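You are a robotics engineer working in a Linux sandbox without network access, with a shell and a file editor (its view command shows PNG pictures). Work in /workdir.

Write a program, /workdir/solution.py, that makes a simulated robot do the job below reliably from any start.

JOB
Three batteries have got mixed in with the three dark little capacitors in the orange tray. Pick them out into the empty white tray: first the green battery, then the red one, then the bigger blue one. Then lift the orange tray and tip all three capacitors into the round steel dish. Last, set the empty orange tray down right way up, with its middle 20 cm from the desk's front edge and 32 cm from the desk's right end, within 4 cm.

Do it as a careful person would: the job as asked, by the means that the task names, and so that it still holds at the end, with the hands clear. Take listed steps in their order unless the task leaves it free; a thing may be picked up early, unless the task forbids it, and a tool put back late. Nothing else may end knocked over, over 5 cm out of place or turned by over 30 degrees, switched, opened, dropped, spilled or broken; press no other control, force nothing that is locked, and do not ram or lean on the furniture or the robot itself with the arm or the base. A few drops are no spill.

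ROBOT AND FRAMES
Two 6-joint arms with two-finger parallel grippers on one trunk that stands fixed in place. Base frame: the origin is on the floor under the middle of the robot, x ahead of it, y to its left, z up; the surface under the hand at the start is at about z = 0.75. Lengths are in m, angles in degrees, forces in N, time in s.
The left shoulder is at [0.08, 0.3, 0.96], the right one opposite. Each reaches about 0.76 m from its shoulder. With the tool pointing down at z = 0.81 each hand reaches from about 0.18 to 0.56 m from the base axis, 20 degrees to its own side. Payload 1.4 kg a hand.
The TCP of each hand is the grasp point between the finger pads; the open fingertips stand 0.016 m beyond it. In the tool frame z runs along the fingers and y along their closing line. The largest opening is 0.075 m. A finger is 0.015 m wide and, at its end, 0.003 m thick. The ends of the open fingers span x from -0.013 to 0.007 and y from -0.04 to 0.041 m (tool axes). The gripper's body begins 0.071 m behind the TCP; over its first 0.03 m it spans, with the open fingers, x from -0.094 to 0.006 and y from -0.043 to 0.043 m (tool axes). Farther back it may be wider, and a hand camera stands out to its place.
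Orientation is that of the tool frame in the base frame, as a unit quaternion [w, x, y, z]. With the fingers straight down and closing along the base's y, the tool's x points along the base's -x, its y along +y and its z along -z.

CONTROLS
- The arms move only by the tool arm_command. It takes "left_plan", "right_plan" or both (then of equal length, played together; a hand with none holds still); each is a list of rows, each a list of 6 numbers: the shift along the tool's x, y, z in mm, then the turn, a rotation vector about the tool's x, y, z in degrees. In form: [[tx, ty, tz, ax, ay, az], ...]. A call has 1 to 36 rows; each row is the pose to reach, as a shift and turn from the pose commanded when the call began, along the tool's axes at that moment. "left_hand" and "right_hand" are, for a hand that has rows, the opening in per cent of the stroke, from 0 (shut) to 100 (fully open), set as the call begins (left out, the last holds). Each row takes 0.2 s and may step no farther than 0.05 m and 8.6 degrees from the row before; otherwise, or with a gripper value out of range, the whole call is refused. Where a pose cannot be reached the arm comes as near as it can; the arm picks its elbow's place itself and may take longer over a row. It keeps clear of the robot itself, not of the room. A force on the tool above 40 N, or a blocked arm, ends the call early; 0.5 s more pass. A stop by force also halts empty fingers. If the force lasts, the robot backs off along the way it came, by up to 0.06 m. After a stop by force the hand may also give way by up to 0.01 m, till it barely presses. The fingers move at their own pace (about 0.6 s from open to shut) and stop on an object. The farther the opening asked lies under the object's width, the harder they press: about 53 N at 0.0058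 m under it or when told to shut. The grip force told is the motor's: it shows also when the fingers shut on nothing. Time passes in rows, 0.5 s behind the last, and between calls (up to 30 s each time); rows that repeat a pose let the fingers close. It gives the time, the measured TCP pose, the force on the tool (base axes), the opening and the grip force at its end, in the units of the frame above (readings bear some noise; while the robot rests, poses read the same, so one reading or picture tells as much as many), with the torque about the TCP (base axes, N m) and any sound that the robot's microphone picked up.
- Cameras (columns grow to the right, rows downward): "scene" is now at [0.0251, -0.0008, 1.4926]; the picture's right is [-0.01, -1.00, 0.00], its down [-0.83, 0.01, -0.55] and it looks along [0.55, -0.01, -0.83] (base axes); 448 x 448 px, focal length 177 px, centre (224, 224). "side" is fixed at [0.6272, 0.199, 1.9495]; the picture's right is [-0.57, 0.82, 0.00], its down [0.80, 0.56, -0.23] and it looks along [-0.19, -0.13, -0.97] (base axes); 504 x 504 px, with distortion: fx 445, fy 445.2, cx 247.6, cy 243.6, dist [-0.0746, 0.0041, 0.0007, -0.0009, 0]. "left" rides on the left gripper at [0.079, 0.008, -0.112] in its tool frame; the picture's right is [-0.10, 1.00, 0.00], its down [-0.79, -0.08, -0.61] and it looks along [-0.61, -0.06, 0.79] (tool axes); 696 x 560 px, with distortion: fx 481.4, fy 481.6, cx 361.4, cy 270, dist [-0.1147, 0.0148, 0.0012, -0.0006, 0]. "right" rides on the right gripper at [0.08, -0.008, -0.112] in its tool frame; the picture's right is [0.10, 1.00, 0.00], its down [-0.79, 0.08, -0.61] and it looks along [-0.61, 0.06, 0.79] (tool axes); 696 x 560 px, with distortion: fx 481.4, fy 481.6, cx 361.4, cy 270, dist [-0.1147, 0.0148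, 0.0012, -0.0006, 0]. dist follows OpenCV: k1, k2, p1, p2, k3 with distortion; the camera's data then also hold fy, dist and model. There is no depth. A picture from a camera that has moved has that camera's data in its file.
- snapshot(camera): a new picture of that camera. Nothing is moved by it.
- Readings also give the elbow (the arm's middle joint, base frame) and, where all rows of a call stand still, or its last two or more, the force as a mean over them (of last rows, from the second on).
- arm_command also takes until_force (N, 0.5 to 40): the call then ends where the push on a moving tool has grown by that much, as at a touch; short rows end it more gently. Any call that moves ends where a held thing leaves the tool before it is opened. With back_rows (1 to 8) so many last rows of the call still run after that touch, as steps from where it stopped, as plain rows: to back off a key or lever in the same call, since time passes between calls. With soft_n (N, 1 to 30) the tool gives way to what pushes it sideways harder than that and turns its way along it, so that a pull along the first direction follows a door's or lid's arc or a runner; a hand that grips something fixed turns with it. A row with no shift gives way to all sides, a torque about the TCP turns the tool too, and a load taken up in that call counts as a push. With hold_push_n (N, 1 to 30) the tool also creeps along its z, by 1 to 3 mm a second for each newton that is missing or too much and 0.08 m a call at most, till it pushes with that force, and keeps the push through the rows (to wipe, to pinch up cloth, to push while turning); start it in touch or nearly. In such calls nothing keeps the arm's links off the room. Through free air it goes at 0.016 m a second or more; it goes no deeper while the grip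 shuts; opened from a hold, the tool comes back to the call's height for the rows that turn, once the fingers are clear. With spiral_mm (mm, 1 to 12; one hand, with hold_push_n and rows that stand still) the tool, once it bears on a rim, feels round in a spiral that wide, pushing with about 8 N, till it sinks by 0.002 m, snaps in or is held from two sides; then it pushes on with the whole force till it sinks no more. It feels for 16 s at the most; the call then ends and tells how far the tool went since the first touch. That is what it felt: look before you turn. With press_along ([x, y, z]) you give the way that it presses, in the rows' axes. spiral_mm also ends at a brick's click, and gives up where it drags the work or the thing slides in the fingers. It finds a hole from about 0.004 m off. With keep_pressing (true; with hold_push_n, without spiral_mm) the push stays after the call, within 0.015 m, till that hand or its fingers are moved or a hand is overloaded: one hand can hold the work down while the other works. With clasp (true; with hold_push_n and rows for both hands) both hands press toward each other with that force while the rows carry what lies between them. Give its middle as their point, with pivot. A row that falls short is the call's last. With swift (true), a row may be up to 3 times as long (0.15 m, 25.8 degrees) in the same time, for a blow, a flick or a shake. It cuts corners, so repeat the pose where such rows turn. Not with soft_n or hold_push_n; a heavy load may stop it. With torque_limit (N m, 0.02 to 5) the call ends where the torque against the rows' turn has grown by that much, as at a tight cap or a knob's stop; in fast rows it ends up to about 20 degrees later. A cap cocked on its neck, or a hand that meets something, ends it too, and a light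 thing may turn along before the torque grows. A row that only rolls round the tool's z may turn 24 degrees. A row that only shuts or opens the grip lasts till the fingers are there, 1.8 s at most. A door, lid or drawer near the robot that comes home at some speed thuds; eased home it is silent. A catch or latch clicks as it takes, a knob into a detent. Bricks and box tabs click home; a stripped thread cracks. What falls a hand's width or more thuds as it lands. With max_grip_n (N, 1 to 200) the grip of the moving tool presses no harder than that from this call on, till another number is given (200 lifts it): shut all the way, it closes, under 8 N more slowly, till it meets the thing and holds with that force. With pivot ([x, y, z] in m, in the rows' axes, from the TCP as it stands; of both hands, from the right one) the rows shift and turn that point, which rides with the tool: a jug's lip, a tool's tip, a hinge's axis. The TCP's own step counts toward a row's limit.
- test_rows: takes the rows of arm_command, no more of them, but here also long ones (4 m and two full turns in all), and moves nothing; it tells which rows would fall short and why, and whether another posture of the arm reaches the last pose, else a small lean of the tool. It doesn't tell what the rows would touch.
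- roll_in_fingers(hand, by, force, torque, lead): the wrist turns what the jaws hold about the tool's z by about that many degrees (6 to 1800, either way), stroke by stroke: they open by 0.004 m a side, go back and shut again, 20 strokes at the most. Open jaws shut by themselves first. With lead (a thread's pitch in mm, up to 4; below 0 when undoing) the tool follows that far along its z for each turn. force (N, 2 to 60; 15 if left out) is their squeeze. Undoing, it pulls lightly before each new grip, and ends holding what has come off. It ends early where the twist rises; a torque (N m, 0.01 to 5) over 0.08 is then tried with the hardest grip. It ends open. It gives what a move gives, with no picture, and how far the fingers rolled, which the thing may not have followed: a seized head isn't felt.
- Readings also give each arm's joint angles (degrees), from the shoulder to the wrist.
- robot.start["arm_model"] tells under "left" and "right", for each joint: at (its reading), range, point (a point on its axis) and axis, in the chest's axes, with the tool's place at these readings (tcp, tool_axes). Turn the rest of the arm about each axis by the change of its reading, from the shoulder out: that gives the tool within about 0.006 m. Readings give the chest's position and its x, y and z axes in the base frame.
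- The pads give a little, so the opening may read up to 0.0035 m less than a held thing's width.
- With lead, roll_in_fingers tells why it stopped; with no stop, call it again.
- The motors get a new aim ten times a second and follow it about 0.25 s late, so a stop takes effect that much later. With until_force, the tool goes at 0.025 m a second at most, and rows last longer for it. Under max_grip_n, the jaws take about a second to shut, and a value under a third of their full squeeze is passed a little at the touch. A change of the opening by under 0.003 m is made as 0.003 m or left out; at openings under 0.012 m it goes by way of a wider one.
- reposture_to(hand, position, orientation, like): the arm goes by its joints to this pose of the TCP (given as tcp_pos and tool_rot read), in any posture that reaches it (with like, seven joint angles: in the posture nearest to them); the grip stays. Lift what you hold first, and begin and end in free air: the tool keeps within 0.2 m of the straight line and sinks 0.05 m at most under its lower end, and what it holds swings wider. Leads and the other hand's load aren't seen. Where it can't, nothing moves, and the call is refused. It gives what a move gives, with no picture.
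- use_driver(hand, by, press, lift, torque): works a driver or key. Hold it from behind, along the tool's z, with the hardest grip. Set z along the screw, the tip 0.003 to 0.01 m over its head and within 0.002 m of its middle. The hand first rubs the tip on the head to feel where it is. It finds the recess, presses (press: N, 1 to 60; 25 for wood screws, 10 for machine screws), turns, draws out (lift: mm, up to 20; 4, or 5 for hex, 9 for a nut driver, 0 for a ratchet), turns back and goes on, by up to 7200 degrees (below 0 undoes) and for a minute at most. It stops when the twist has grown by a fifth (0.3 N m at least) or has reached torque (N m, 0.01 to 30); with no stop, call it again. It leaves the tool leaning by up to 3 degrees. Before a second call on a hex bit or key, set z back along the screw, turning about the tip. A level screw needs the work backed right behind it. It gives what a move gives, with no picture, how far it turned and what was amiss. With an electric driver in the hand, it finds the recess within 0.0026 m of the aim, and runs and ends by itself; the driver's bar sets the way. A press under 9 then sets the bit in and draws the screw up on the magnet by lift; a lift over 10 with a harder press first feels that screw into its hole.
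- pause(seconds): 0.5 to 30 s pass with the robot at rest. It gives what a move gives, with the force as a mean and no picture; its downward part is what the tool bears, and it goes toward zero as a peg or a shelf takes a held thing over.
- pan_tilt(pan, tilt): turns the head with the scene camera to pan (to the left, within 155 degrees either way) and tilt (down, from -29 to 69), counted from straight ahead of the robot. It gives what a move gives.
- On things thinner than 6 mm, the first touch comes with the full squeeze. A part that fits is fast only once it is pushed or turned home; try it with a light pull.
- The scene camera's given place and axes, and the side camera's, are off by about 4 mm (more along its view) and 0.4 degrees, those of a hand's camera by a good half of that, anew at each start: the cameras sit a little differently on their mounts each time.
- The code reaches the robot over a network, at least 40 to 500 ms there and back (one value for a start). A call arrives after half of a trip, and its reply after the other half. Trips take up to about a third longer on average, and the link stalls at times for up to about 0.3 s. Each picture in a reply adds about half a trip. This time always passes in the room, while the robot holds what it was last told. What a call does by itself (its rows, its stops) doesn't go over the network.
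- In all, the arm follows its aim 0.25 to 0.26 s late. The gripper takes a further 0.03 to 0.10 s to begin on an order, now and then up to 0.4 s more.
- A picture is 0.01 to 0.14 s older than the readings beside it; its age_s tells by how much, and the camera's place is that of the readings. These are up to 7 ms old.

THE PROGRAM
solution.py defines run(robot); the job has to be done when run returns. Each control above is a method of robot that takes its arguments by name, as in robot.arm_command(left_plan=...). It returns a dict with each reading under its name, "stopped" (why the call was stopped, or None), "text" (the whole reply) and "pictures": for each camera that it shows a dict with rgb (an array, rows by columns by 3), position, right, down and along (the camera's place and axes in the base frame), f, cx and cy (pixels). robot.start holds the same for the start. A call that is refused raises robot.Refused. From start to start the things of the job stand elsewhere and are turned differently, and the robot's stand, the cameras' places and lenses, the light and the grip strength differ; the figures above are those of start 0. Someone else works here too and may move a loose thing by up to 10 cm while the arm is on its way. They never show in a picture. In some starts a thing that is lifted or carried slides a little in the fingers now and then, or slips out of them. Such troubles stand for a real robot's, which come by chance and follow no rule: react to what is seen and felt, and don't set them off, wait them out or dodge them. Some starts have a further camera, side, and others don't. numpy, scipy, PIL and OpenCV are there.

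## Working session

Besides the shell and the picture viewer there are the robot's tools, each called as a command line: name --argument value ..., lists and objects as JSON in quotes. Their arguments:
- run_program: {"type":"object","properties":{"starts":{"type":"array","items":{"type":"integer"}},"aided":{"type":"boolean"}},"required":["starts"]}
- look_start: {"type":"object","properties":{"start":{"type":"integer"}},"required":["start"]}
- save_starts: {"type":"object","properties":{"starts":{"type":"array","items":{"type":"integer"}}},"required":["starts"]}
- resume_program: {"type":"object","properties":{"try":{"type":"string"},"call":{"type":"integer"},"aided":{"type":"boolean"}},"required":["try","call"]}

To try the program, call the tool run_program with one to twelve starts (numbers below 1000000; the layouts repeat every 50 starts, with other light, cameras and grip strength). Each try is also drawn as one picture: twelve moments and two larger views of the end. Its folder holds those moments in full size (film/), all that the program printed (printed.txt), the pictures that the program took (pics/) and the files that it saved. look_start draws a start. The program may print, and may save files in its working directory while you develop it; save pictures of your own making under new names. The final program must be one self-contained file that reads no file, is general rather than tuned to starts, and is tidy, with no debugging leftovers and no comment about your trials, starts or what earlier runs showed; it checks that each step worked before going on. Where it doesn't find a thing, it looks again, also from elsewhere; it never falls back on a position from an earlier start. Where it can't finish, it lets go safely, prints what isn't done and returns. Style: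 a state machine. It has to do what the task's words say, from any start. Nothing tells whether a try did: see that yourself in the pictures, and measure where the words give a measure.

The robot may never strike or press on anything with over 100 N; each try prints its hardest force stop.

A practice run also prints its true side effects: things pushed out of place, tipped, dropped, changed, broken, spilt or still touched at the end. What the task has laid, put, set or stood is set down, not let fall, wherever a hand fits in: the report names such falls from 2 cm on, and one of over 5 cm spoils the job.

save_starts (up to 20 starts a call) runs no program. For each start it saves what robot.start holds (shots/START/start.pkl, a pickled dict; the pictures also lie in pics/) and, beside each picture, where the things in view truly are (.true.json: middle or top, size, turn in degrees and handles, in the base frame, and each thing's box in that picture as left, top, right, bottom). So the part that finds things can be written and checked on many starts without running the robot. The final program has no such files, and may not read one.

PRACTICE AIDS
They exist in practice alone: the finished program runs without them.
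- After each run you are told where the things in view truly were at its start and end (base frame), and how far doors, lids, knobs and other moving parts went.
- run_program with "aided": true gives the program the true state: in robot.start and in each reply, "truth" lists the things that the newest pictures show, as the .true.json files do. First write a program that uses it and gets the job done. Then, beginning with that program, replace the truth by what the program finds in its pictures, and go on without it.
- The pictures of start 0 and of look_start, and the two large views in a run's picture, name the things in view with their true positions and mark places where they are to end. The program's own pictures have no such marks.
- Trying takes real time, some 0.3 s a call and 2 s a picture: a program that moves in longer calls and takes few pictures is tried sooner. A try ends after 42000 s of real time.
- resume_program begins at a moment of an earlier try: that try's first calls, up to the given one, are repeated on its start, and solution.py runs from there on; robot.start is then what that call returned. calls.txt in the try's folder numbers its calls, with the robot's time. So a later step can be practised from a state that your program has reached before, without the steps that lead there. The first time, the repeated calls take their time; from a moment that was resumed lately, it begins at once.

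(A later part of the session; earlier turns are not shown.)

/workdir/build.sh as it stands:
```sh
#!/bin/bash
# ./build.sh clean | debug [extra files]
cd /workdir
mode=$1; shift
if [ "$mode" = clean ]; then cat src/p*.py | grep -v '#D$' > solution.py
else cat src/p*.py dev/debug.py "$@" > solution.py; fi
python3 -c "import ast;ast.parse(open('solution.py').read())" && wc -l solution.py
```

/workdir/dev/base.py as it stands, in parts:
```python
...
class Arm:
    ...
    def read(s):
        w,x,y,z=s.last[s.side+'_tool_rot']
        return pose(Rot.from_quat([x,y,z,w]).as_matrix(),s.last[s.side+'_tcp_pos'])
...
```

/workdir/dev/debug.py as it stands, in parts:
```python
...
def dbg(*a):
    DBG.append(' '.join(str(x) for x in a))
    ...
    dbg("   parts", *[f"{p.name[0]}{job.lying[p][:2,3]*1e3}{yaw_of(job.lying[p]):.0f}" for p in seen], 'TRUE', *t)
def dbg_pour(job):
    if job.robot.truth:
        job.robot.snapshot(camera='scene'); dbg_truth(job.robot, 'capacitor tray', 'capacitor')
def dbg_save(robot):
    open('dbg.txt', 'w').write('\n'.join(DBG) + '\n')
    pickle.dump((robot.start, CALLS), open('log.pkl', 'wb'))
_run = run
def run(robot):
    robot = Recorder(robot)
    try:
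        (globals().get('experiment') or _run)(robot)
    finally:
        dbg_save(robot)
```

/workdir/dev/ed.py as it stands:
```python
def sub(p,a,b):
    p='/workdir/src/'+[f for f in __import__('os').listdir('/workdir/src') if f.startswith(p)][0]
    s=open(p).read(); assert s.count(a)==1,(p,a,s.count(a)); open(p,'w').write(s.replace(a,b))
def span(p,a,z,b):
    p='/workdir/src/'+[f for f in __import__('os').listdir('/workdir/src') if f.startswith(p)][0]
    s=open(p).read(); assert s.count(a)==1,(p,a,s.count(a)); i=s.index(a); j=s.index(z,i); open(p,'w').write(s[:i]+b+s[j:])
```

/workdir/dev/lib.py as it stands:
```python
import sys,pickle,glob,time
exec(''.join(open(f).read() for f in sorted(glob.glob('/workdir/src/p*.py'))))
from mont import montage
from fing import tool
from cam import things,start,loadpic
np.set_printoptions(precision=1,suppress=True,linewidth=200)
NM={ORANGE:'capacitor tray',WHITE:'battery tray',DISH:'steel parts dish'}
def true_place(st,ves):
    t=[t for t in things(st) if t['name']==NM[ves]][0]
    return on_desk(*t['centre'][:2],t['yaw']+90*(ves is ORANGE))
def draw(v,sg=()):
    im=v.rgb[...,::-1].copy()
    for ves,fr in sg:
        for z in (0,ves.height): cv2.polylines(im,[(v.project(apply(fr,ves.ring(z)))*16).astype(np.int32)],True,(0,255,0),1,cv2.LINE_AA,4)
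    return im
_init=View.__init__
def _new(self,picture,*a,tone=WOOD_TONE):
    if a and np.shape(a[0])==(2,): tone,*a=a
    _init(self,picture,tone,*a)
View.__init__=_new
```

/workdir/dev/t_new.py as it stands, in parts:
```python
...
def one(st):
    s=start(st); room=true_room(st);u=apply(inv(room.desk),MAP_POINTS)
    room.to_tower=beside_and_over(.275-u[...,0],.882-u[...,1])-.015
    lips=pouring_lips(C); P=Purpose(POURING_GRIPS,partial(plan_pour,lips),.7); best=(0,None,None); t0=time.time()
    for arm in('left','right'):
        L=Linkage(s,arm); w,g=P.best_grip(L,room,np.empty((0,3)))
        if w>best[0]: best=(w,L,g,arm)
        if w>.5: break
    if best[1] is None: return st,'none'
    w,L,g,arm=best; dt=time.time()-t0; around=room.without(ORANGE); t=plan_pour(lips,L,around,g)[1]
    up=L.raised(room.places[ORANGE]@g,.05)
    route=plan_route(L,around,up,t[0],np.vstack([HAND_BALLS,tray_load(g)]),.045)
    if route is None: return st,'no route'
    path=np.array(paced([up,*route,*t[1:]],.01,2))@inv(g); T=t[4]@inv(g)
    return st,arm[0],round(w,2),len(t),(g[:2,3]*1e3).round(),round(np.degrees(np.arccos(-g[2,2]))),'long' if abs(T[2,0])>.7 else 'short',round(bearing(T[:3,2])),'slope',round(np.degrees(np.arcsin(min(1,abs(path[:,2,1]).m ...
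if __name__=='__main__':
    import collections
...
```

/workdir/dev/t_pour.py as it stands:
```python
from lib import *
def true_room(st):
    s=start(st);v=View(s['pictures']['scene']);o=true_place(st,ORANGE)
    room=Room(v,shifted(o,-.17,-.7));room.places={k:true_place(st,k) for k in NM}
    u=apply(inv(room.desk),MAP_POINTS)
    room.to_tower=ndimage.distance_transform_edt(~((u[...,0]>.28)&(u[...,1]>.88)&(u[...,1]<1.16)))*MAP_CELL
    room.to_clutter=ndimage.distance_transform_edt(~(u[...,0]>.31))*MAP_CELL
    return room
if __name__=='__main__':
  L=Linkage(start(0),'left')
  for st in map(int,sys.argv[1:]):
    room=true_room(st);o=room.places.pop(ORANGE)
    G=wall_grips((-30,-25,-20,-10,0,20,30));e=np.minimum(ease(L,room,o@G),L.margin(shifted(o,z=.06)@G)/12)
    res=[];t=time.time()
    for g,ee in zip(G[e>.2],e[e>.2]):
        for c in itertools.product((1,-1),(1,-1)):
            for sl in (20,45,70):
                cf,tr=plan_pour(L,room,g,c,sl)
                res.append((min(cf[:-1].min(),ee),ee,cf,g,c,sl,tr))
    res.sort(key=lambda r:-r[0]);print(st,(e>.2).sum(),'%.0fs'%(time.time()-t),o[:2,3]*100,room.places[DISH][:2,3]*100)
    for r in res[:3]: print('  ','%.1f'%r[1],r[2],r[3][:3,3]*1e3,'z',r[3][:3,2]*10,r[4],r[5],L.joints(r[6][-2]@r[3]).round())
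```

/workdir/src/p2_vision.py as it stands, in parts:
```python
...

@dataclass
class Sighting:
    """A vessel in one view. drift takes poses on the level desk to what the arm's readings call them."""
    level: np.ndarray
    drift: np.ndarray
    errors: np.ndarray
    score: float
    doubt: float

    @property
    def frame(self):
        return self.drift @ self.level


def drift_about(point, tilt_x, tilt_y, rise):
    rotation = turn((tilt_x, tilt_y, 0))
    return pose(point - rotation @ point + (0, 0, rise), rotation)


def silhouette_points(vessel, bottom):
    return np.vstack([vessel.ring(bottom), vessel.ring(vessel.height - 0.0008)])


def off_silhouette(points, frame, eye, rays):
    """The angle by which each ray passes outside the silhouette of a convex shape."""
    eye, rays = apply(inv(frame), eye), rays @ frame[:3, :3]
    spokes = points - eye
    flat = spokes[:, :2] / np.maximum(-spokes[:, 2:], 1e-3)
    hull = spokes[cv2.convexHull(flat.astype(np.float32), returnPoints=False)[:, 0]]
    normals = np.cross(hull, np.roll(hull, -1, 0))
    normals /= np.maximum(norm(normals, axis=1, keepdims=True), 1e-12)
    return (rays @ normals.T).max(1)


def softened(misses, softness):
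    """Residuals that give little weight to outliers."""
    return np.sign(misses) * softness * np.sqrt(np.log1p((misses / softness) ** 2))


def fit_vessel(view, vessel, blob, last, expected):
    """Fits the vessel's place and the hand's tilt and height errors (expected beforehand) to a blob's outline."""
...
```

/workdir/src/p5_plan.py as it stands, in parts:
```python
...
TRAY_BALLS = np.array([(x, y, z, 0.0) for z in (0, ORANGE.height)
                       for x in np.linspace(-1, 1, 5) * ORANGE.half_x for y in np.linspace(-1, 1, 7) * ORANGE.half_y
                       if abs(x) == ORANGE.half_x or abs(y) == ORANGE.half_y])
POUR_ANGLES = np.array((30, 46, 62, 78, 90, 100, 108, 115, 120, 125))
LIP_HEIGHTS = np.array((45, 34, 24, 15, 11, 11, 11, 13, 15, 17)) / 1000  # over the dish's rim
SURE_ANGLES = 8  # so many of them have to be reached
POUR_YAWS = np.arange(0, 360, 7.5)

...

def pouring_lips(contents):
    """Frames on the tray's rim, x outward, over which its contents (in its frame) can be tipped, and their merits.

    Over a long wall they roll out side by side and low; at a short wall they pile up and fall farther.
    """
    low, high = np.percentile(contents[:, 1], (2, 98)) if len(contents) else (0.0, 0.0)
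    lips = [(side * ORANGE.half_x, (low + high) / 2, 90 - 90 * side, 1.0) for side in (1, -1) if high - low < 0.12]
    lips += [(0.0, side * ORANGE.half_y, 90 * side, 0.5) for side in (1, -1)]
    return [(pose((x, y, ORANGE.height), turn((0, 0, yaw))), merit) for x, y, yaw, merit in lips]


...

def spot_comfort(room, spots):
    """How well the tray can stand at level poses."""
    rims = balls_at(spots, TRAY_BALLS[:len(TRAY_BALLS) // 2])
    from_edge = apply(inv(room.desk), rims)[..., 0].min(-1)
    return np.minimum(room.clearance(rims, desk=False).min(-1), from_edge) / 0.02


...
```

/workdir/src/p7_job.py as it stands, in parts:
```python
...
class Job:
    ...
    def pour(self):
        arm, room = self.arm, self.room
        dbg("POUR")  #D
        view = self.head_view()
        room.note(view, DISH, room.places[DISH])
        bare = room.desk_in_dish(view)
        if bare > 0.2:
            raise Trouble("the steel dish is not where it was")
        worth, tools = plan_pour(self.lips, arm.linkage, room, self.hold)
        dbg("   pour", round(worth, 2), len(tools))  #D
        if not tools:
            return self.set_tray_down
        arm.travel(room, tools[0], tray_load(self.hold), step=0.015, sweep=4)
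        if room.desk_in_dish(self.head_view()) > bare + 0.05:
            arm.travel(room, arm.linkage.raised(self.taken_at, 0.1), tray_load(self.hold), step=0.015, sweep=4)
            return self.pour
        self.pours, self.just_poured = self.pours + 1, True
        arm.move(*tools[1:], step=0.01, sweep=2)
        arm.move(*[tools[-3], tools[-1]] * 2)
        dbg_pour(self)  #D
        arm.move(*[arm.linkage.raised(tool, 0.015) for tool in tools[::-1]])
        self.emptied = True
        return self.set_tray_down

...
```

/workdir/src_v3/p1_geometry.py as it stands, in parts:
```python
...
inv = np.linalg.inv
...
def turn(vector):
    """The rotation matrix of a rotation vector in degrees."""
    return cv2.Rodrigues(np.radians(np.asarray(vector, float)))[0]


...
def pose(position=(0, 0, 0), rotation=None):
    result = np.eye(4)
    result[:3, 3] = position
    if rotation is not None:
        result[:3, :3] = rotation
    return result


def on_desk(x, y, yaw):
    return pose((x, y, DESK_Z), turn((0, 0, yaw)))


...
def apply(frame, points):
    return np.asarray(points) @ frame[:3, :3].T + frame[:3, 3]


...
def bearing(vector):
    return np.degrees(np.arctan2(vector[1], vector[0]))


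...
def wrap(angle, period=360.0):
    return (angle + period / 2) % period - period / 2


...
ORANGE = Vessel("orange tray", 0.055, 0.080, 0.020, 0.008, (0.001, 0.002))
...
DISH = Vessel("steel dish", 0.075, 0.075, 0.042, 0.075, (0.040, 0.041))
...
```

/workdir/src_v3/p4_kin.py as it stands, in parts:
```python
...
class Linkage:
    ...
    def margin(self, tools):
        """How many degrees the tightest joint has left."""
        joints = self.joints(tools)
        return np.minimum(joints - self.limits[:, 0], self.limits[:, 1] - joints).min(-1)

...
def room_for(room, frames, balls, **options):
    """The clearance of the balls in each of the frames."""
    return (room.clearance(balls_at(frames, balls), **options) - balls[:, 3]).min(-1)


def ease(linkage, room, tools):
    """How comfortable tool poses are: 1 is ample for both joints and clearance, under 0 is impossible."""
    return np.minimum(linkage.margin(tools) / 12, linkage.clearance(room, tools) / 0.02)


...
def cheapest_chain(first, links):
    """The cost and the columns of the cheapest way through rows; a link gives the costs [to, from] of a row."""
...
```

```bash
cd /workdir/dev && cat > e3.py <<'E'
from ed import *
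span('p5','POUR_ANGLES =','POUR_YAWS =','''POUR_ANGLES = np.array((46, 58, 70, 80, 90, 100, 108, 115, 120, 125))
LIP_HEIGHTS = np.array((34, 26, 19, 14, 11, 11, 11, 13, 15, 17)) / 1000  # over the dish's rim
SPARE_ANGLES = 2  # so many of the last ones need not be reached
''')
span('p5','def pouring_lips','def spot_comfort','''@dataclass
class Lip:
    """A place on the tray's rim, x outward, to tip things over; its merit, and which of the angles comes first."""
    frame: np.ndarray
    merit: float
    first: int

    def tipped_trays(self, dish):
        """Tray poses by angle and yaw that hold the lip level over the middle of the dish."""
        trays = np.array([pose((-0.008, 0, DISH.height + height), turn((0, angle, 0))) @ inv(self.frame)
                          for angle, height in zip(POUR_ANGLES, LIP_HEIGHTS)])
        return np.array([on_desk(*dish[:2, 3], yaw) for yaw in POUR_YAWS])[None] @ trays[self.first:, None]


def pouring_lips(contents):
    """The lips for contents given in the tray's frame. Over a long wall they roll out side by side and low, but
    they must lie close enough together for the dish. At a short wall they pile up and so fall farther."""
    low, high = np.percentile(contents[:, 1], (2, 98)) if len(contents) else (0.0, 0.0)
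    long_walls = [Lip(pose((side * ORANGE.half_x, (low + high) / 2, ORANGE.height), turn((0, 0, yaw))), 1.0, 0)
                  for side, yaw in ((1, 0), (-1, 180))]
    short_walls = [Lip(pose((0, side * ORANGE.half_y, ORANGE.height), turn((0, 0, 90 * side))), 0.5, 2)
                   for side in (1, -1)]
    return long_walls + short_walls if high - low < 0.12 else short_walls


def easiest_tipping(linkage, room, hold, trays):
    """The easiest way through the tipped trays: the comfort and the tray's pose at each angle."""
    tools = trays @ hold
    comfort = np.minimum(ease(linkage, room, tools), room_for(room, trays, TRAY_BALLS, ignore=(DISH,)) / 0.015)
    cost = np.exp(-3 * np.clip(comfort, -3, 1.5))
    cost[-SPARE_ANGLES:] = np.minimum(cost[-SPARE_ANGLES:], 0.8) / 4
    joints = linkage.joints(tools)
    swerve = abs(wrap(POUR_YAWS[:, None] - POUR_YAWS))
    links = [cost[row][:, None] + (abs(joints[row][:, None] - joints[row - 1]).max(-1) / 50) ** 4
             + swerve * 0.003 + 1e6 * (swerve > 16) for row in range(1, len(cost))]
    columns = cheapest_chain(cost[0], links)[1]
    rows = np.arange(len(cost))
    return comfort[rows, columns], trays[rows, columns]


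def plan_pour(lips, linkage, room, hold):
    """How well the tray, held so, can be tipped into the dish over one of the lips, and the tool's poses for it."""
    best = (-1.0, [])
    for lip in lips:
        trays = lip.tipped_trays(room.places[DISH])
        if best[0] >= 0.8 * lip.merit or linkage.margin(trays[:-SPARE_ANGLES] @ hold).max(1).min() < 2:
            continue
        comfort, trays = easiest_tipping(linkage, room, hold, trays)
        least = comfort[:-SPARE_ANGLES].min()
        worth = min(least, 0.8) * lip.merit
        if least > 0.15 and worth > best[0]:
            best = (worth, list(trays[:np.cumprod(comfort > 0.15).sum()] @ hold))
    return best


''')
E
python3 e3.py; cat > t_new2.py <<'E'
import t_new,lib,collections,numpy as np
from multiprocessing import Pool
for scattered in(0,1):
    t_new.C=np.array([(.035,y,0) for y in np.linspace(-.058-.02*scattered,.05+.02*scattered,30)])
    R=Pool(2).map(t_new.one,range(50)); ok=[r for r in R if len(r)>2]
    print(scattered,dict(collections.Counter([f'{r[1]}{r[5]}{r[6]}' if len(r)>2 else r[1] for r in R])),'slope',np.percentile([r[9] for r in ok],(50,90,100)),'low',[(r[0],float(r[2]),r[6]) for r in ok if r[2]<(.6,.3)[scattered]],[r for r in R if len(r)<3],'right',[r[0] for r in ok if r[1]=='r'],'t',max(r[-1] for r in ok))
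    if not scattered: print([(r[0],r[7],r[9]) for r in ok if r[9]>9])
E
./py t_new2.py
```

```text
0 {'l40long': 42, 'l35long': 3, 'r40long': 3, 'l45short': 1, 'r45long': 1} slope [ 6.  8. 90.] low [(6, 0.32, 'short'), (35, 0.48, 'long')] [] right [3, 34, 35, 47] t 0.6
[(6, -173, 90), (42, -158, 17)]
1 {'l40short': 43, 'l30short': 3, 'l45short': 1, 'l20short': 3} slope [90. 90. 90.] low [] [] right [] t 0.7
```

```bash
cd /workdir/dev && python3 - <<'E'
from ed import *
sub('p7','''        arm.move(*tools[1:], step=0.01, sweep=2)
''','''        dbg_half(self)  #D
        arm.move(*tools[1:], step=0.01, sweep=2)
''')
s=open('debug.py').read()
a=s.index('def dbg_pour'); b=s.index('def dbg_save')
s=s[:a]+'''def dbg_pour(job):
    if job.robot.truth:
        job.robot.snapshot(camera='scene'); T=job.robot.truth
        tr=[t for t in T if t['name']=='capacitor tray']; d=[t for t in T if t['name']=='steel parts dish']
        if d: job.true_dish=d[0]
        if not tr or not hasattr(job,'true_dish'): return
        plan=job.arm.aim@inv(job.hold); c=apply(plan,(0,0,.01)); F=turn((0,0,bearing(plan[:3,2]))); D=np.array((*job.true_dish['centre'][:2],.75))
        e=((tr[0]['centre']-D)-(c-job.room.places[DISH][:3,3]))@F
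        dbg("   POURERR",job.arm.side[0],e*1e3,'tilt',tr[0]['tilt'],round(np.degrees(np.arccos(plan[2,2]))),'gap',round(tr[0]['foot_top_z'][0]*1e3-792),'dish',D[:2]*1e3,'lag',((job.arm.tool-job.arm.aim)[:3,3]@F)*1e3,'err',job.arm.errors*(1,1,1e3),
            'caps',*[np.r_[((np.array(t['centre'])-D)@F)*1e3].round() for t in T if t['name']=='capacitor'])
def dbg_half(job):
    if not job.robot.truth: return
    dbg_pour(job)
    move=job.arm.move
    def split(*tools,**k):
        del job.arm.move
        n=1+int(np.argmin([abs((t@inv(job.hold))[2,2]-.17) for t in tools]))
        move(*tools[:n],**k); dbg_pour(job); move(*tools[n:],**k)
    job.arm.move=split
'''+s[b:]
open('debug.py','w').write(s)
s=open('t_new.py').read()
s=s.replace(",round(dt,1)\n",",round(float(((T@g)[2,3]-.803)*1e3)),round(dt,1)\n")
open('t_new.py','w').write(s)
E
cat >> t_new2.py <<'E'
    print(collections.Counter([(str(r[4]),r[5],r[10]) for r in ok]))
E
./py t_new2.py | grep Counter; cd .. && ./build.sh debug
```

```text
Counter({('[-9. 78.]', 40, 64): 40, ('[ 6. 78.]', 35, 49): 2, ('[-34. -78.]', 40, 89): 2, ('[ -9. -78.]', 40, 64): 2, ('[-10.  78.]', 45, 151): 1, ('[-9. 78.]', 35, 64): 1, ('[ 6. 78.]', 40, 49): 1, ('[-35. -78.]', 45, 90): 1})
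Counter({('[54.  9.]', 40, 85): 36, ('[-54.   9.]', 40, 85): 6, ('[-54.   4.]', 30, 79): 3, ('[-54.  17.]', 20, 92): 3, ('[-10.  78.]', 45, 151): 1, ('[-54.  -6.]', 40, 71): 1})
1773 solution.py
```

run_program --starts '[103,35,6,42,116,134]' --aided true

```text
start 103: the program ran to its end; ended at 167 s after 114 calls; force stops 0; side effects: none; picture: runs/037_start103/film.png
truly, at the start (base frame, m): small battery middle [0.555, 0.19, 0.759], turned 0.0 degrees; battery tray middle [0.575, 0.369, 0.758], turned 96.0 degrees; small battery middle [0.555, 0.15, 0.759], turned 0.0 degrees; aa battery middle [0.555, 0.11, 0.761], turned 0.0 degrees; capacitor tray middle [0.57, 0.15, 0.76], turned -90.0 degrees; steel parts dish middle [0.547, -0.06, 0.771], turned -90.0 degrees; capacitor middle [0.605, 0.199, 0.759], turned -90.0 degrees; capacitor middle [0.608, 0.159, 0.758], turned -90.0 degrees; capacitor middle [0.605, 0.114, 0.76], turned -90.0 degrees; bare desk strip top [0.53, 0.02, 0.75], turned -90.0 degrees; power resistor middle [0.736, -0.358, 0.758], turned -84.0 degrees; glass fuse middle [0.742, -0.252, 0.757], turned -98.0 degrees; power resistor middle [0.78, -0.36, 0.758], turned -89.0 degrees; blown fuse middle [0.782, -0.254, 0.757], turned -88.0 degrees; parts tray middle [0.785, -0.32, 0.758], turned -92.0 degrees; precision screwdriver middle [0.773, -0.471, 0.756], turned -6.0 degrees
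truly, at the end (base frame, m): small battery middle [0.566, 0.406, 0.759], turned 2.0 degrees; battery tray middle [0.575, 0.369, 0.758], turned 96.0 degrees; small battery middle [0.57, 0.372, 0.759], turned 2.0 degrees; aa battery middle [0.567, 0.336, 0.761], turned 1.0 degrees; capacitor tray middle [0.615, -0.228, 0.76], turned -75.0 degrees; steel parts dish middle [0.547, -0.06, 0.771], turned -90.0 degrees; capacitor middle [0.564, -0.089, 0.769], turned 90.0 degrees; capacitor middle [0.539, -0.108, 0.768], turned 38.0 degrees; capacitor middle [0.511, -0.083, 0.77], turned -15.0 degrees; bare desk strip top [0.53, 0.02, 0.75], turned -90.0 degrees
off goal [13.   4.9]
The job is done.

start 35: the program ran to its end; ended at 206 s after 130 calls; force stops 0; side effects: none; picture: runs/037_start35/film.png
truly, at the start (base frame, m): small battery middle [0.555, 0.14, 0.759], turned 0.0 degrees; battery tray middle [0.552, 0.339, 0.758], turned -133.0 degrees; small battery middle [0.555, 0.1, 0.759], turned 0.0 degrees; aa battery middle [0.555, 0.06, 0.761], turned 0.0 degrees; capacitor tray middle [0.57, 0.1, 0.76], turned -90.0 degrees; steel parts dish middle [0.548, -0.081, 0.771], turned 7.0 degrees; capacitor middle [0.605, 0.149, 0.759], turned -90.0 degrees; capacitor middle [0.605, 0.064, 0.76], turned -90.0 degrees; bare desk strip top [0.53, -0.03, 0.75], turned -90.0 degrees; glass fuse middle [0.742, -0.302, 0.757], turned -98.0 degrees; power resistor middle [0.736, -0.408, 0.758], turned -84.0 degrees; blown fuse middle [0.782, -0.304, 0.757], turned -88.0 degrees; parts tray middle [0.785, -0.37, 0.758], turned -92.0 degrees; power resistor middle [0.78, -0.41, 0.758], turned -89.0 degrees; plastic jug middle [0.634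, 0.637, 0.818], turned -10.0 degrees; computer power button middle [0.705, 0.497, 1.121], slid to -0.0 (shut 0.0, open 0.002)
truly, at the end (base frame, m): small battery middle [0.542, 0.37, 0.759], turned -2.0 degrees; battery tray middle [0.552, 0.339, 0.758], turned -133.0 degrees; small battery middle [0.542, 0.338, 0.759], turned -2.0 degrees; aa battery middle [0.548, 0.307, 0.761], turned -1.0 degrees; capacitor tray middle [0.606, -0.296, 0.76], turned -91.0 degrees; steel parts dish middle [0.548, -0.081, 0.771], turned 7.0 degrees; capacitor middle [0.592, -0.069, 0.769], turned 88.0 degrees; capacitor middle [0.561, -0.082, 0.768], turned -143.0 degrees; capacitor middle [0.561, -0.041, 0.77], turned -6.0 degrees; bare desk strip top [0.53, -0.03, 0.75], turned -90.0 degrees
truly, parts that move: computer power button slides from 0 (shut) to 2 (open) mm: -0 at the start, -0 to -0 on the way, -0 at the end
off goal [  3.5 -10.8]
The job is done.

start 6: the program ran to its end; ended at 250 s after 139 calls; force stops 0; side effects: none; picture: runs/037_start6/film.png
truly, at the start (base frame, m): small battery middle [0.555, 0.14, 0.759], turned 0.0 degrees; battery tray middle [0.555, 0.314, 0.758], turned -138.0 degrees; small battery middle [0.555, 0.1, 0.759], turned 0.0 degrees; aa battery middle [0.555, 0.06, 0.761], turned 0.0 degrees; capacitor tray middle [0.57, 0.1, 0.76], turned -90.0 degrees; steel parts dish middle [0.647, -0.095, 0.771], turned -20.0 degrees; capacitor middle [0.605, 0.149, 0.759], turned -90.0 degrees; capacitor middle [0.605, 0.064, 0.76], turned -90.0 degrees; bare desk strip top [0.53, -0.03, 0.75], turned -90.0 degrees; power resistor middle [0.736, -0.408, 0.758], turned -84.0 degrees; parts tray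 middle [0.785, -0.37, 0.758], turned -92.0 degrees; power resistor middle [0.78, -0.41, 0.758], turned -89.0 degrees; plastic jug middle [0.634, 0.637, 0.818], turned -10.0 degrees; precision screwdriver middle [0.773, -0.521, 0.756], turned -6.0 degrees; case screw middle [0.752, 0.058, 0.756], turned 50.0 degrees
truly, at the end (base frame, m): small battery middle [0.549, 0.346, 0.759], turned 0.0 degrees; battery tray middle [0.555, 0.314, 0.758], turned -138.0 degrees; small battery middle [0.552, 0.314, 0.759], turned 0.0 degrees; aa battery middle [0.55, 0.279, 0.761], turned 0.0 degrees; capacitor tray middle [0.615, -0.276, 0.76], turned -91.0 degrees; steel parts dish middle [0.647, -0.095, 0.771], turned -20.0 degrees; capacitor middle [0.633, -0.054, 0.769], turned -123.0 degrees; capacitor middle [0.644, -0.081, 0.768], turned -165.0 degrees; capacitor middle [0.623, -0.099, 0.77], turned 175.0 degrees; bare desk strip top [0.53, -0.03, 0.75], turned -90.0 degrees
off goal [13.1  8.7]
The job is done.

start 42: the program ran to its end; ended at 214 s after 140 calls; force stops 0; side effects: none; picture: runs/037_start42/film.png
truly, at the start (base frame, m): small battery middle [0.505, 0.14, 0.759], turned 0.0 degrees; battery tray middle [0.517, 0.264, 0.758], turned 90.0 degrees; small battery middle [0.505, 0.1, 0.759], turned 0.0 degrees; aa battery middle [0.505, 0.06, 0.761], turned 0.0 degrees; capacitor tray middle [0.52, 0.1, 0.76], turned -90.0 degrees; steel parts dish middle [0.448, -0.093, 0.771], turned 172.0 degrees; capacitor middle [0.555, 0.149, 0.759], turned -90.0 degrees; capacitor middle [0.558, 0.109, 0.758], turned -90.0 degrees; capacitor middle [0.555, 0.064, 0.76], turned -90.0 degrees; bare desk strip top [0.48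, -0.03, 0.75], turned -90.0 degrees; glass fuse middle [0.692, -0.302, 0.757], turned -98.0 degrees; power resistor middle [0.686, -0.408, 0.758], turned -84.0 degrees; blown fuse middle [0.732, -0.304, 0.757], turned -88.0 degrees; parts tray middle [0.735, -0.37, 0.758], turned -92.0 degrees; power resistor middle [0.73, -0.41, 0.758], turned -89.0 degrees; plastic jug middle [0.584, 0.637, 0.818], turned -10.0 degrees
truly, at the end (base frame, m): small battery middle [0.506, 0.301, 0.759], turned -2.0 degrees; battery tray middle [0.519, 0.264, 0.758], turned 91.0 degrees; small battery middle [0.521, 0.261, 0.759], turned -3.0 degrees; aa battery middle [0.508, 0.231, 0.761], turned -2.0 degrees; capacitor tray middle [0.553, -0.27, 0.76], turned 91.0 degrees; steel parts dish middle [0.448, -0.093, 0.771], turned 172.0 degrees; capacitor middle [0.453, -0.138, 0.769], turned 139.0 degrees; capacitor middle [0.43, -0.115, 0.768], turned 90.0 degrees; capacitor middle [0.423, -0.073, 0.77], turned 116.0 degrees; bare desk strip top [0.48, -0.03, 0.75], turned -90.0 degrees; plastic jug middle [0.584, 0.637, 0.818], turned -10.0 degrees
off goal [0.5 9.9]
The job is done.

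start 116: the program ran to its end; ended at 295 s after 183 calls; force stops 0; side effects: none; picture: runs/037_start116/film.png
truly, at the start (base frame, m): small battery middle [0.505, 0.19, 0.759], turned 0.0 degrees; battery tray middle [0.503, 0.348, 0.758], turned 121.0 degrees; small battery middle [0.505, 0.15, 0.759], turned 0.0 degrees; aa battery middle [0.505, 0.11, 0.761], turned 0.0 degrees; capacitor tray middle [0.52, 0.15, 0.76], turned -90.0 degrees; steel parts dish middle [0.466, -0.028, 0.771], turned -83.0 degrees; capacitor middle [0.555, 0.199, 0.759], turned -90.0 degrees; capacitor middle [0.555, 0.114, 0.76], turned -90.0 degrees; bare desk strip top [0.48, 0.02, 0.75], turned -90.0 degrees; power resistor middle [0.686, -0.358, 0.758], turned -84.0 degrees; glass fuse middle [0.692, -0.252, 0.757], turned -98.0 degrees; power resistor middle [0.73, -0.36, 0.758], turned -89.0 degrees; blown fuse middle [0.732, -0.254, 0.757], turned -88.0 degrees; parts tray middle [0.735, -0.32, 0.758], turned -92.0 degrees; precision screwdriver middle [0.723, -0.471, 0.756], turned -6.0 degrees; case screw middle [0.702, 0.108, 0.756], turned 50.0 degrees
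truly, at the end (base frame, m): small battery middle [0.507, 0.381, 0.759], turned 1.0 degrees; battery tray middle [0.503, 0.348, 0.758], turned 121.0 degrees; small battery middle [0.496, 0.348, 0.759], turned 1.0 degrees; aa battery middle [0.491, 0.315, 0.761], turned 1.0 degrees; capacitor tray middle [0.545, -0.231, 0.76], turned -89.0 degrees; steel parts dish middle [0.466, -0.028, 0.771], turned -82.0 degrees; capacitor middle [0.606, 0.314, 0.755], turned -92.0 degrees; capacitor middle [0.428, -0.044, 0.768], turned -6.0 degrees; capacitor middle [0.44, -0.072, 0.77], turned -20.0 degrees; bare desk strip top [0.48, 0.02, 0.75], turned -90.0 degrees
Trouble: the left arm was stopped in row 10 (left hand): the held thing left the tool; the commanded pose is now the measured one
off goal [-7.5  0.1]
The job is done.

start 134: the program ran to its end; ended at 163 s after 115 calls; force stops 0; side effects: none; picture: runs/037_start134/film.png
truly, at the start (base frame, m): small battery middle [0.505, 0.14, 0.759], turned 0.0 degrees; battery tray middle [0.523, 0.386, 0.758], turned -81.0 degrees; small battery middle [0.505, 0.1, 0.759], turned 0.0 degrees; aa battery middle [0.505, 0.06, 0.761], turned 0.0 degrees; capacitor tray middle [0.52, 0.1, 0.76], turned -90.0 degrees; steel parts dish middle [0.522, -0.098, 0.771], turned 90.0 degrees; capacitor middle [0.555, 0.149, 0.759], turned -90.0 degrees; capacitor middle [0.558, 0.109, 0.758], turned -90.0 degrees; capacitor middle [0.555, 0.064, 0.76], turned -90.0 degrees; bare desk strip top [0.48, -0.03, 0.75], turned -90.0 degrees; power resistor middle [0.686, -0.408, 0.758], turned -84.0 degrees; parts tray middle [0.735, -0.37, 0.758], turned -92.0 degrees; power resistor middle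 [0.73, -0.41, 0.758], turned -89.0 degrees; precision screwdriver middle [0.723, -0.521, 0.756], turned -6.0 degrees; computer power button middle [0.655, 0.497, 1.121], slid to -0.0 (shut 0.0, open 0.002); plastic jug middle [0.584, 0.637, 0.818], turned -10.0 degrees
truly, at the end (base frame, m): small battery middle [0.523, 0.42, 0.759], turned -1.0 degrees; battery tray middle [0.525, 0.387, 0.758], turned -81.0 degrees; small battery middle [0.519, 0.387, 0.759], turned -1.0 degrees; aa battery middle [0.515, 0.359, 0.761], turned 0.0 degrees; capacitor tray middle [0.557, -0.286, 0.76], turned -89.0 degrees; steel parts dish middle [0.522, -0.098, 0.771], turned 90.0 degrees; capacitor middle [0.515, -0.115, 0.769], turned -146.0 degrees; capacitor middle [0.492, -0.131, 0.77], turned 130.0 degrees; bare desk strip top [0.48, -0.03, 0.75], turned -90.0 degrees; plastic jug middle [0.584, 0.637, 0.818], turned -10.0 degrees
truly, parts that move: computer power button slides from 0 (shut) to 2 (open) mm: -0 at the start, -0 to -0 on the way, -0 at the end
off goal [ 4.4 -2.1]
The job is done.
```

```bash
cd /workdir; ls runs | tail -8; grep -h "POURERR\|span" runs/037_*/dbg.txt | cut -c1-260; wc -l src/*
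```

```text
035_start116
036_start116
037_start103
037_start116
037_start134
037_start35
037_start42
037_start6
   span [-56.7 -55.6  51.1  53.2]
   POURERR r [-1.4 -2.  -2.7] tilt 47 46 gap 18 dish [547. -60.] lag [-0.9 -3.5 -1. ] err [-2.  -1.1  3.1] caps [-22.  45.  72.] [-23.   6.  72.] [-24. -40.  77.]
   POURERR r [-0.6 -0.6 -7.4] tilt 80 80 gap 0 dish [547. -60.] lag [-1.  -2.2 -9. ] err [-2.  -1.1  3.1] caps [-21.  46.  52.] [-22.   7.  52.] [-21. -39.  57.]
   POURERR r [-1.5 -0.4 -0.6] tilt 119 120 gap 12 dish [547. -60.] lag [-3.9 -5.1 -3. ] err [-2.  -1.1  3.1] caps [31. 13. 19.] [ 47. -14.  18.] [ 18. -39.  20.]
   span [-62.2 -60.1  47.9  50.3]
   span [46.7 47.5 75.6 76. ]
   span [48.  49.1 74.1 74.5]
   POURERR l [-2.2 -2.5 -4.3] tilt 44 46 gap 15 dish [466. -28.] lag [ 0.9 -0.8 -0.7] err [-2.  -1.4  1.7] caps [-319. -186.    5.] [-67. -10. 121.]
   POURERR l [ -4.5  -2.8 -10.4] tilt 79 80 gap -3 dish [466. -28.] lag [-1.1 -2.7 -8. ] err [-2.  -1.4  1.7] caps [-292. -226.    5.] [-23.  58.  53.]
   POURERR l [3.1 6.3 2.2] tilt 123 125 gap 17 dish [466. -28.] lag [0.2 0.1 1.1] err [-2.  -1.4  1.7] caps [-292. -226.    5.] [45. 25. 20.]
   span 0
   span [-52.8 -50.7  56.4  57.4]
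   POURERR r [  0.3  -4.1 -13. ] tilt 44 46 gap 6 dish [522. -98.] lag [ 1.1 -2.5 -4.6] err [ 1.4 -0.3  1.4] caps [-20.  45.  61.] [-19.   6.  62.] [-18. -40.  67.]
   POURERR r [-0.6 -1.2 -8.4] tilt 77 80 gap 1 dish [522. -98.] lag [ 1.5 -0.6 -1.4] err [ 1.4 -0.3  1.4] caps [-19.  48.  53.] [-20.   9.  53.] [-17. -37.  56.]
   POURERR r [-8.4  0.2 -7.8] tilt 122 125 gap 7 dish [522. -98.] lag [-1.5 -1.  -3.5] err [ 1.4 -0.3  1.4] caps [17. -7. 19.] [  0. -36.  18.] [ 33. -30.  20.]
   span [-62.5 -60.4  44.9  47.1]
   POURERR l [-0.1 -6.3 -4.5] tilt 70 70 gap 7 dish [548. -81.] lag [ 3.2 -2.2  3. ] err [0.5 0.3 0.7] caps [-27. -56.  76.] [-26.  -6.  70.] [-26. -29.  78.]
   POURERR l [  2.  -0. -28.] tilt 77 80 gap -18 dish [548. -81.] lag [  4.2   2.  -19.4] err [0.5 0.3 0.7] caps [-18. -48.  49.] [-18.   3.  44.] [-18. -21.  51.]
   POURERR l [-6.6 -1.  -3.3] tilt 125 125 gap 12 dish [548. -81.] lag [-2.7  3.9  2.7] err [0.5 0.3 0.7] caps [  6. -45.  19.] [ -3. -13.  18.] [ 38. -18.  20.]
   span 0
   span [-62.7 -60.6  47.2  49.5]
   POURERR l [  6.4  -2.1 -14.8] tilt 43 46 gap 6 dish [448. -93.] lag [ 0.5 -3.4 -1.2] err [-2.2  0.1  3.2] caps [-12.  40.  62.] [-14.   2.  63.] [-15. -46.  68.]
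   POURERR l [-1.9  4.5 -8.4] tilt 77 80 gap -1 dish [448. -93.] lag [-0.6  2.1  5. ] err [-2.2  0.1  3.2] caps [-19.  48.  52.] [-21.  10.  53.] [-21. -39.  57.]
   POURERR l [-15.4   1.  -11.8] tilt 122 125 gap -1 dish [448. -93.] lag [-2.2 -1.1  0.9] err [-2.2  0.1  3.2] caps [13. 43. 19.] [25. 13. 18.] [ 15. -28.  20.]
   span 0
   span [-62.1 -60.   48.   50.4]
   POURERR l [-3.6  0.3 -6.3] tilt 69 70 gap 7 dish [647. -95.] lag [-0.1 -3.5  0.3] err [-1.6  1.2  1.5] caps [-25. -36.  68.] [-27. -17.  69.] [-28.  22.  76.]
   POURERR l [  1.6   0.9 -35. ] tilt 77 80 gap -27 dish [647. -95.] lag [  2.1  -0.5 -27.5] err [-1.6  1.2  1.5] caps [-15. -34.  29.] [-18.  -6.  38.] [-17.  21.  43.]
   POURERR l [-10.1   1.3 -14.3] tilt 117 120 gap -3 dish [647. -95.] lag [-5.5 -1.1 -7.6] err [-1.6  1.2  1.5] caps [  9. -42.  19.] [  1. -14.  18.] [24.  1. 20.]
   span 0
  166 src/p1_geometry.py
  310 src/p2_vision.py
  251 src/p3_things.py
  156 src/p4_kin.py
  217 src/p5_plan.py
  153 src/p6_arm.py
  459 src/p7_job.py
 1712 total
```

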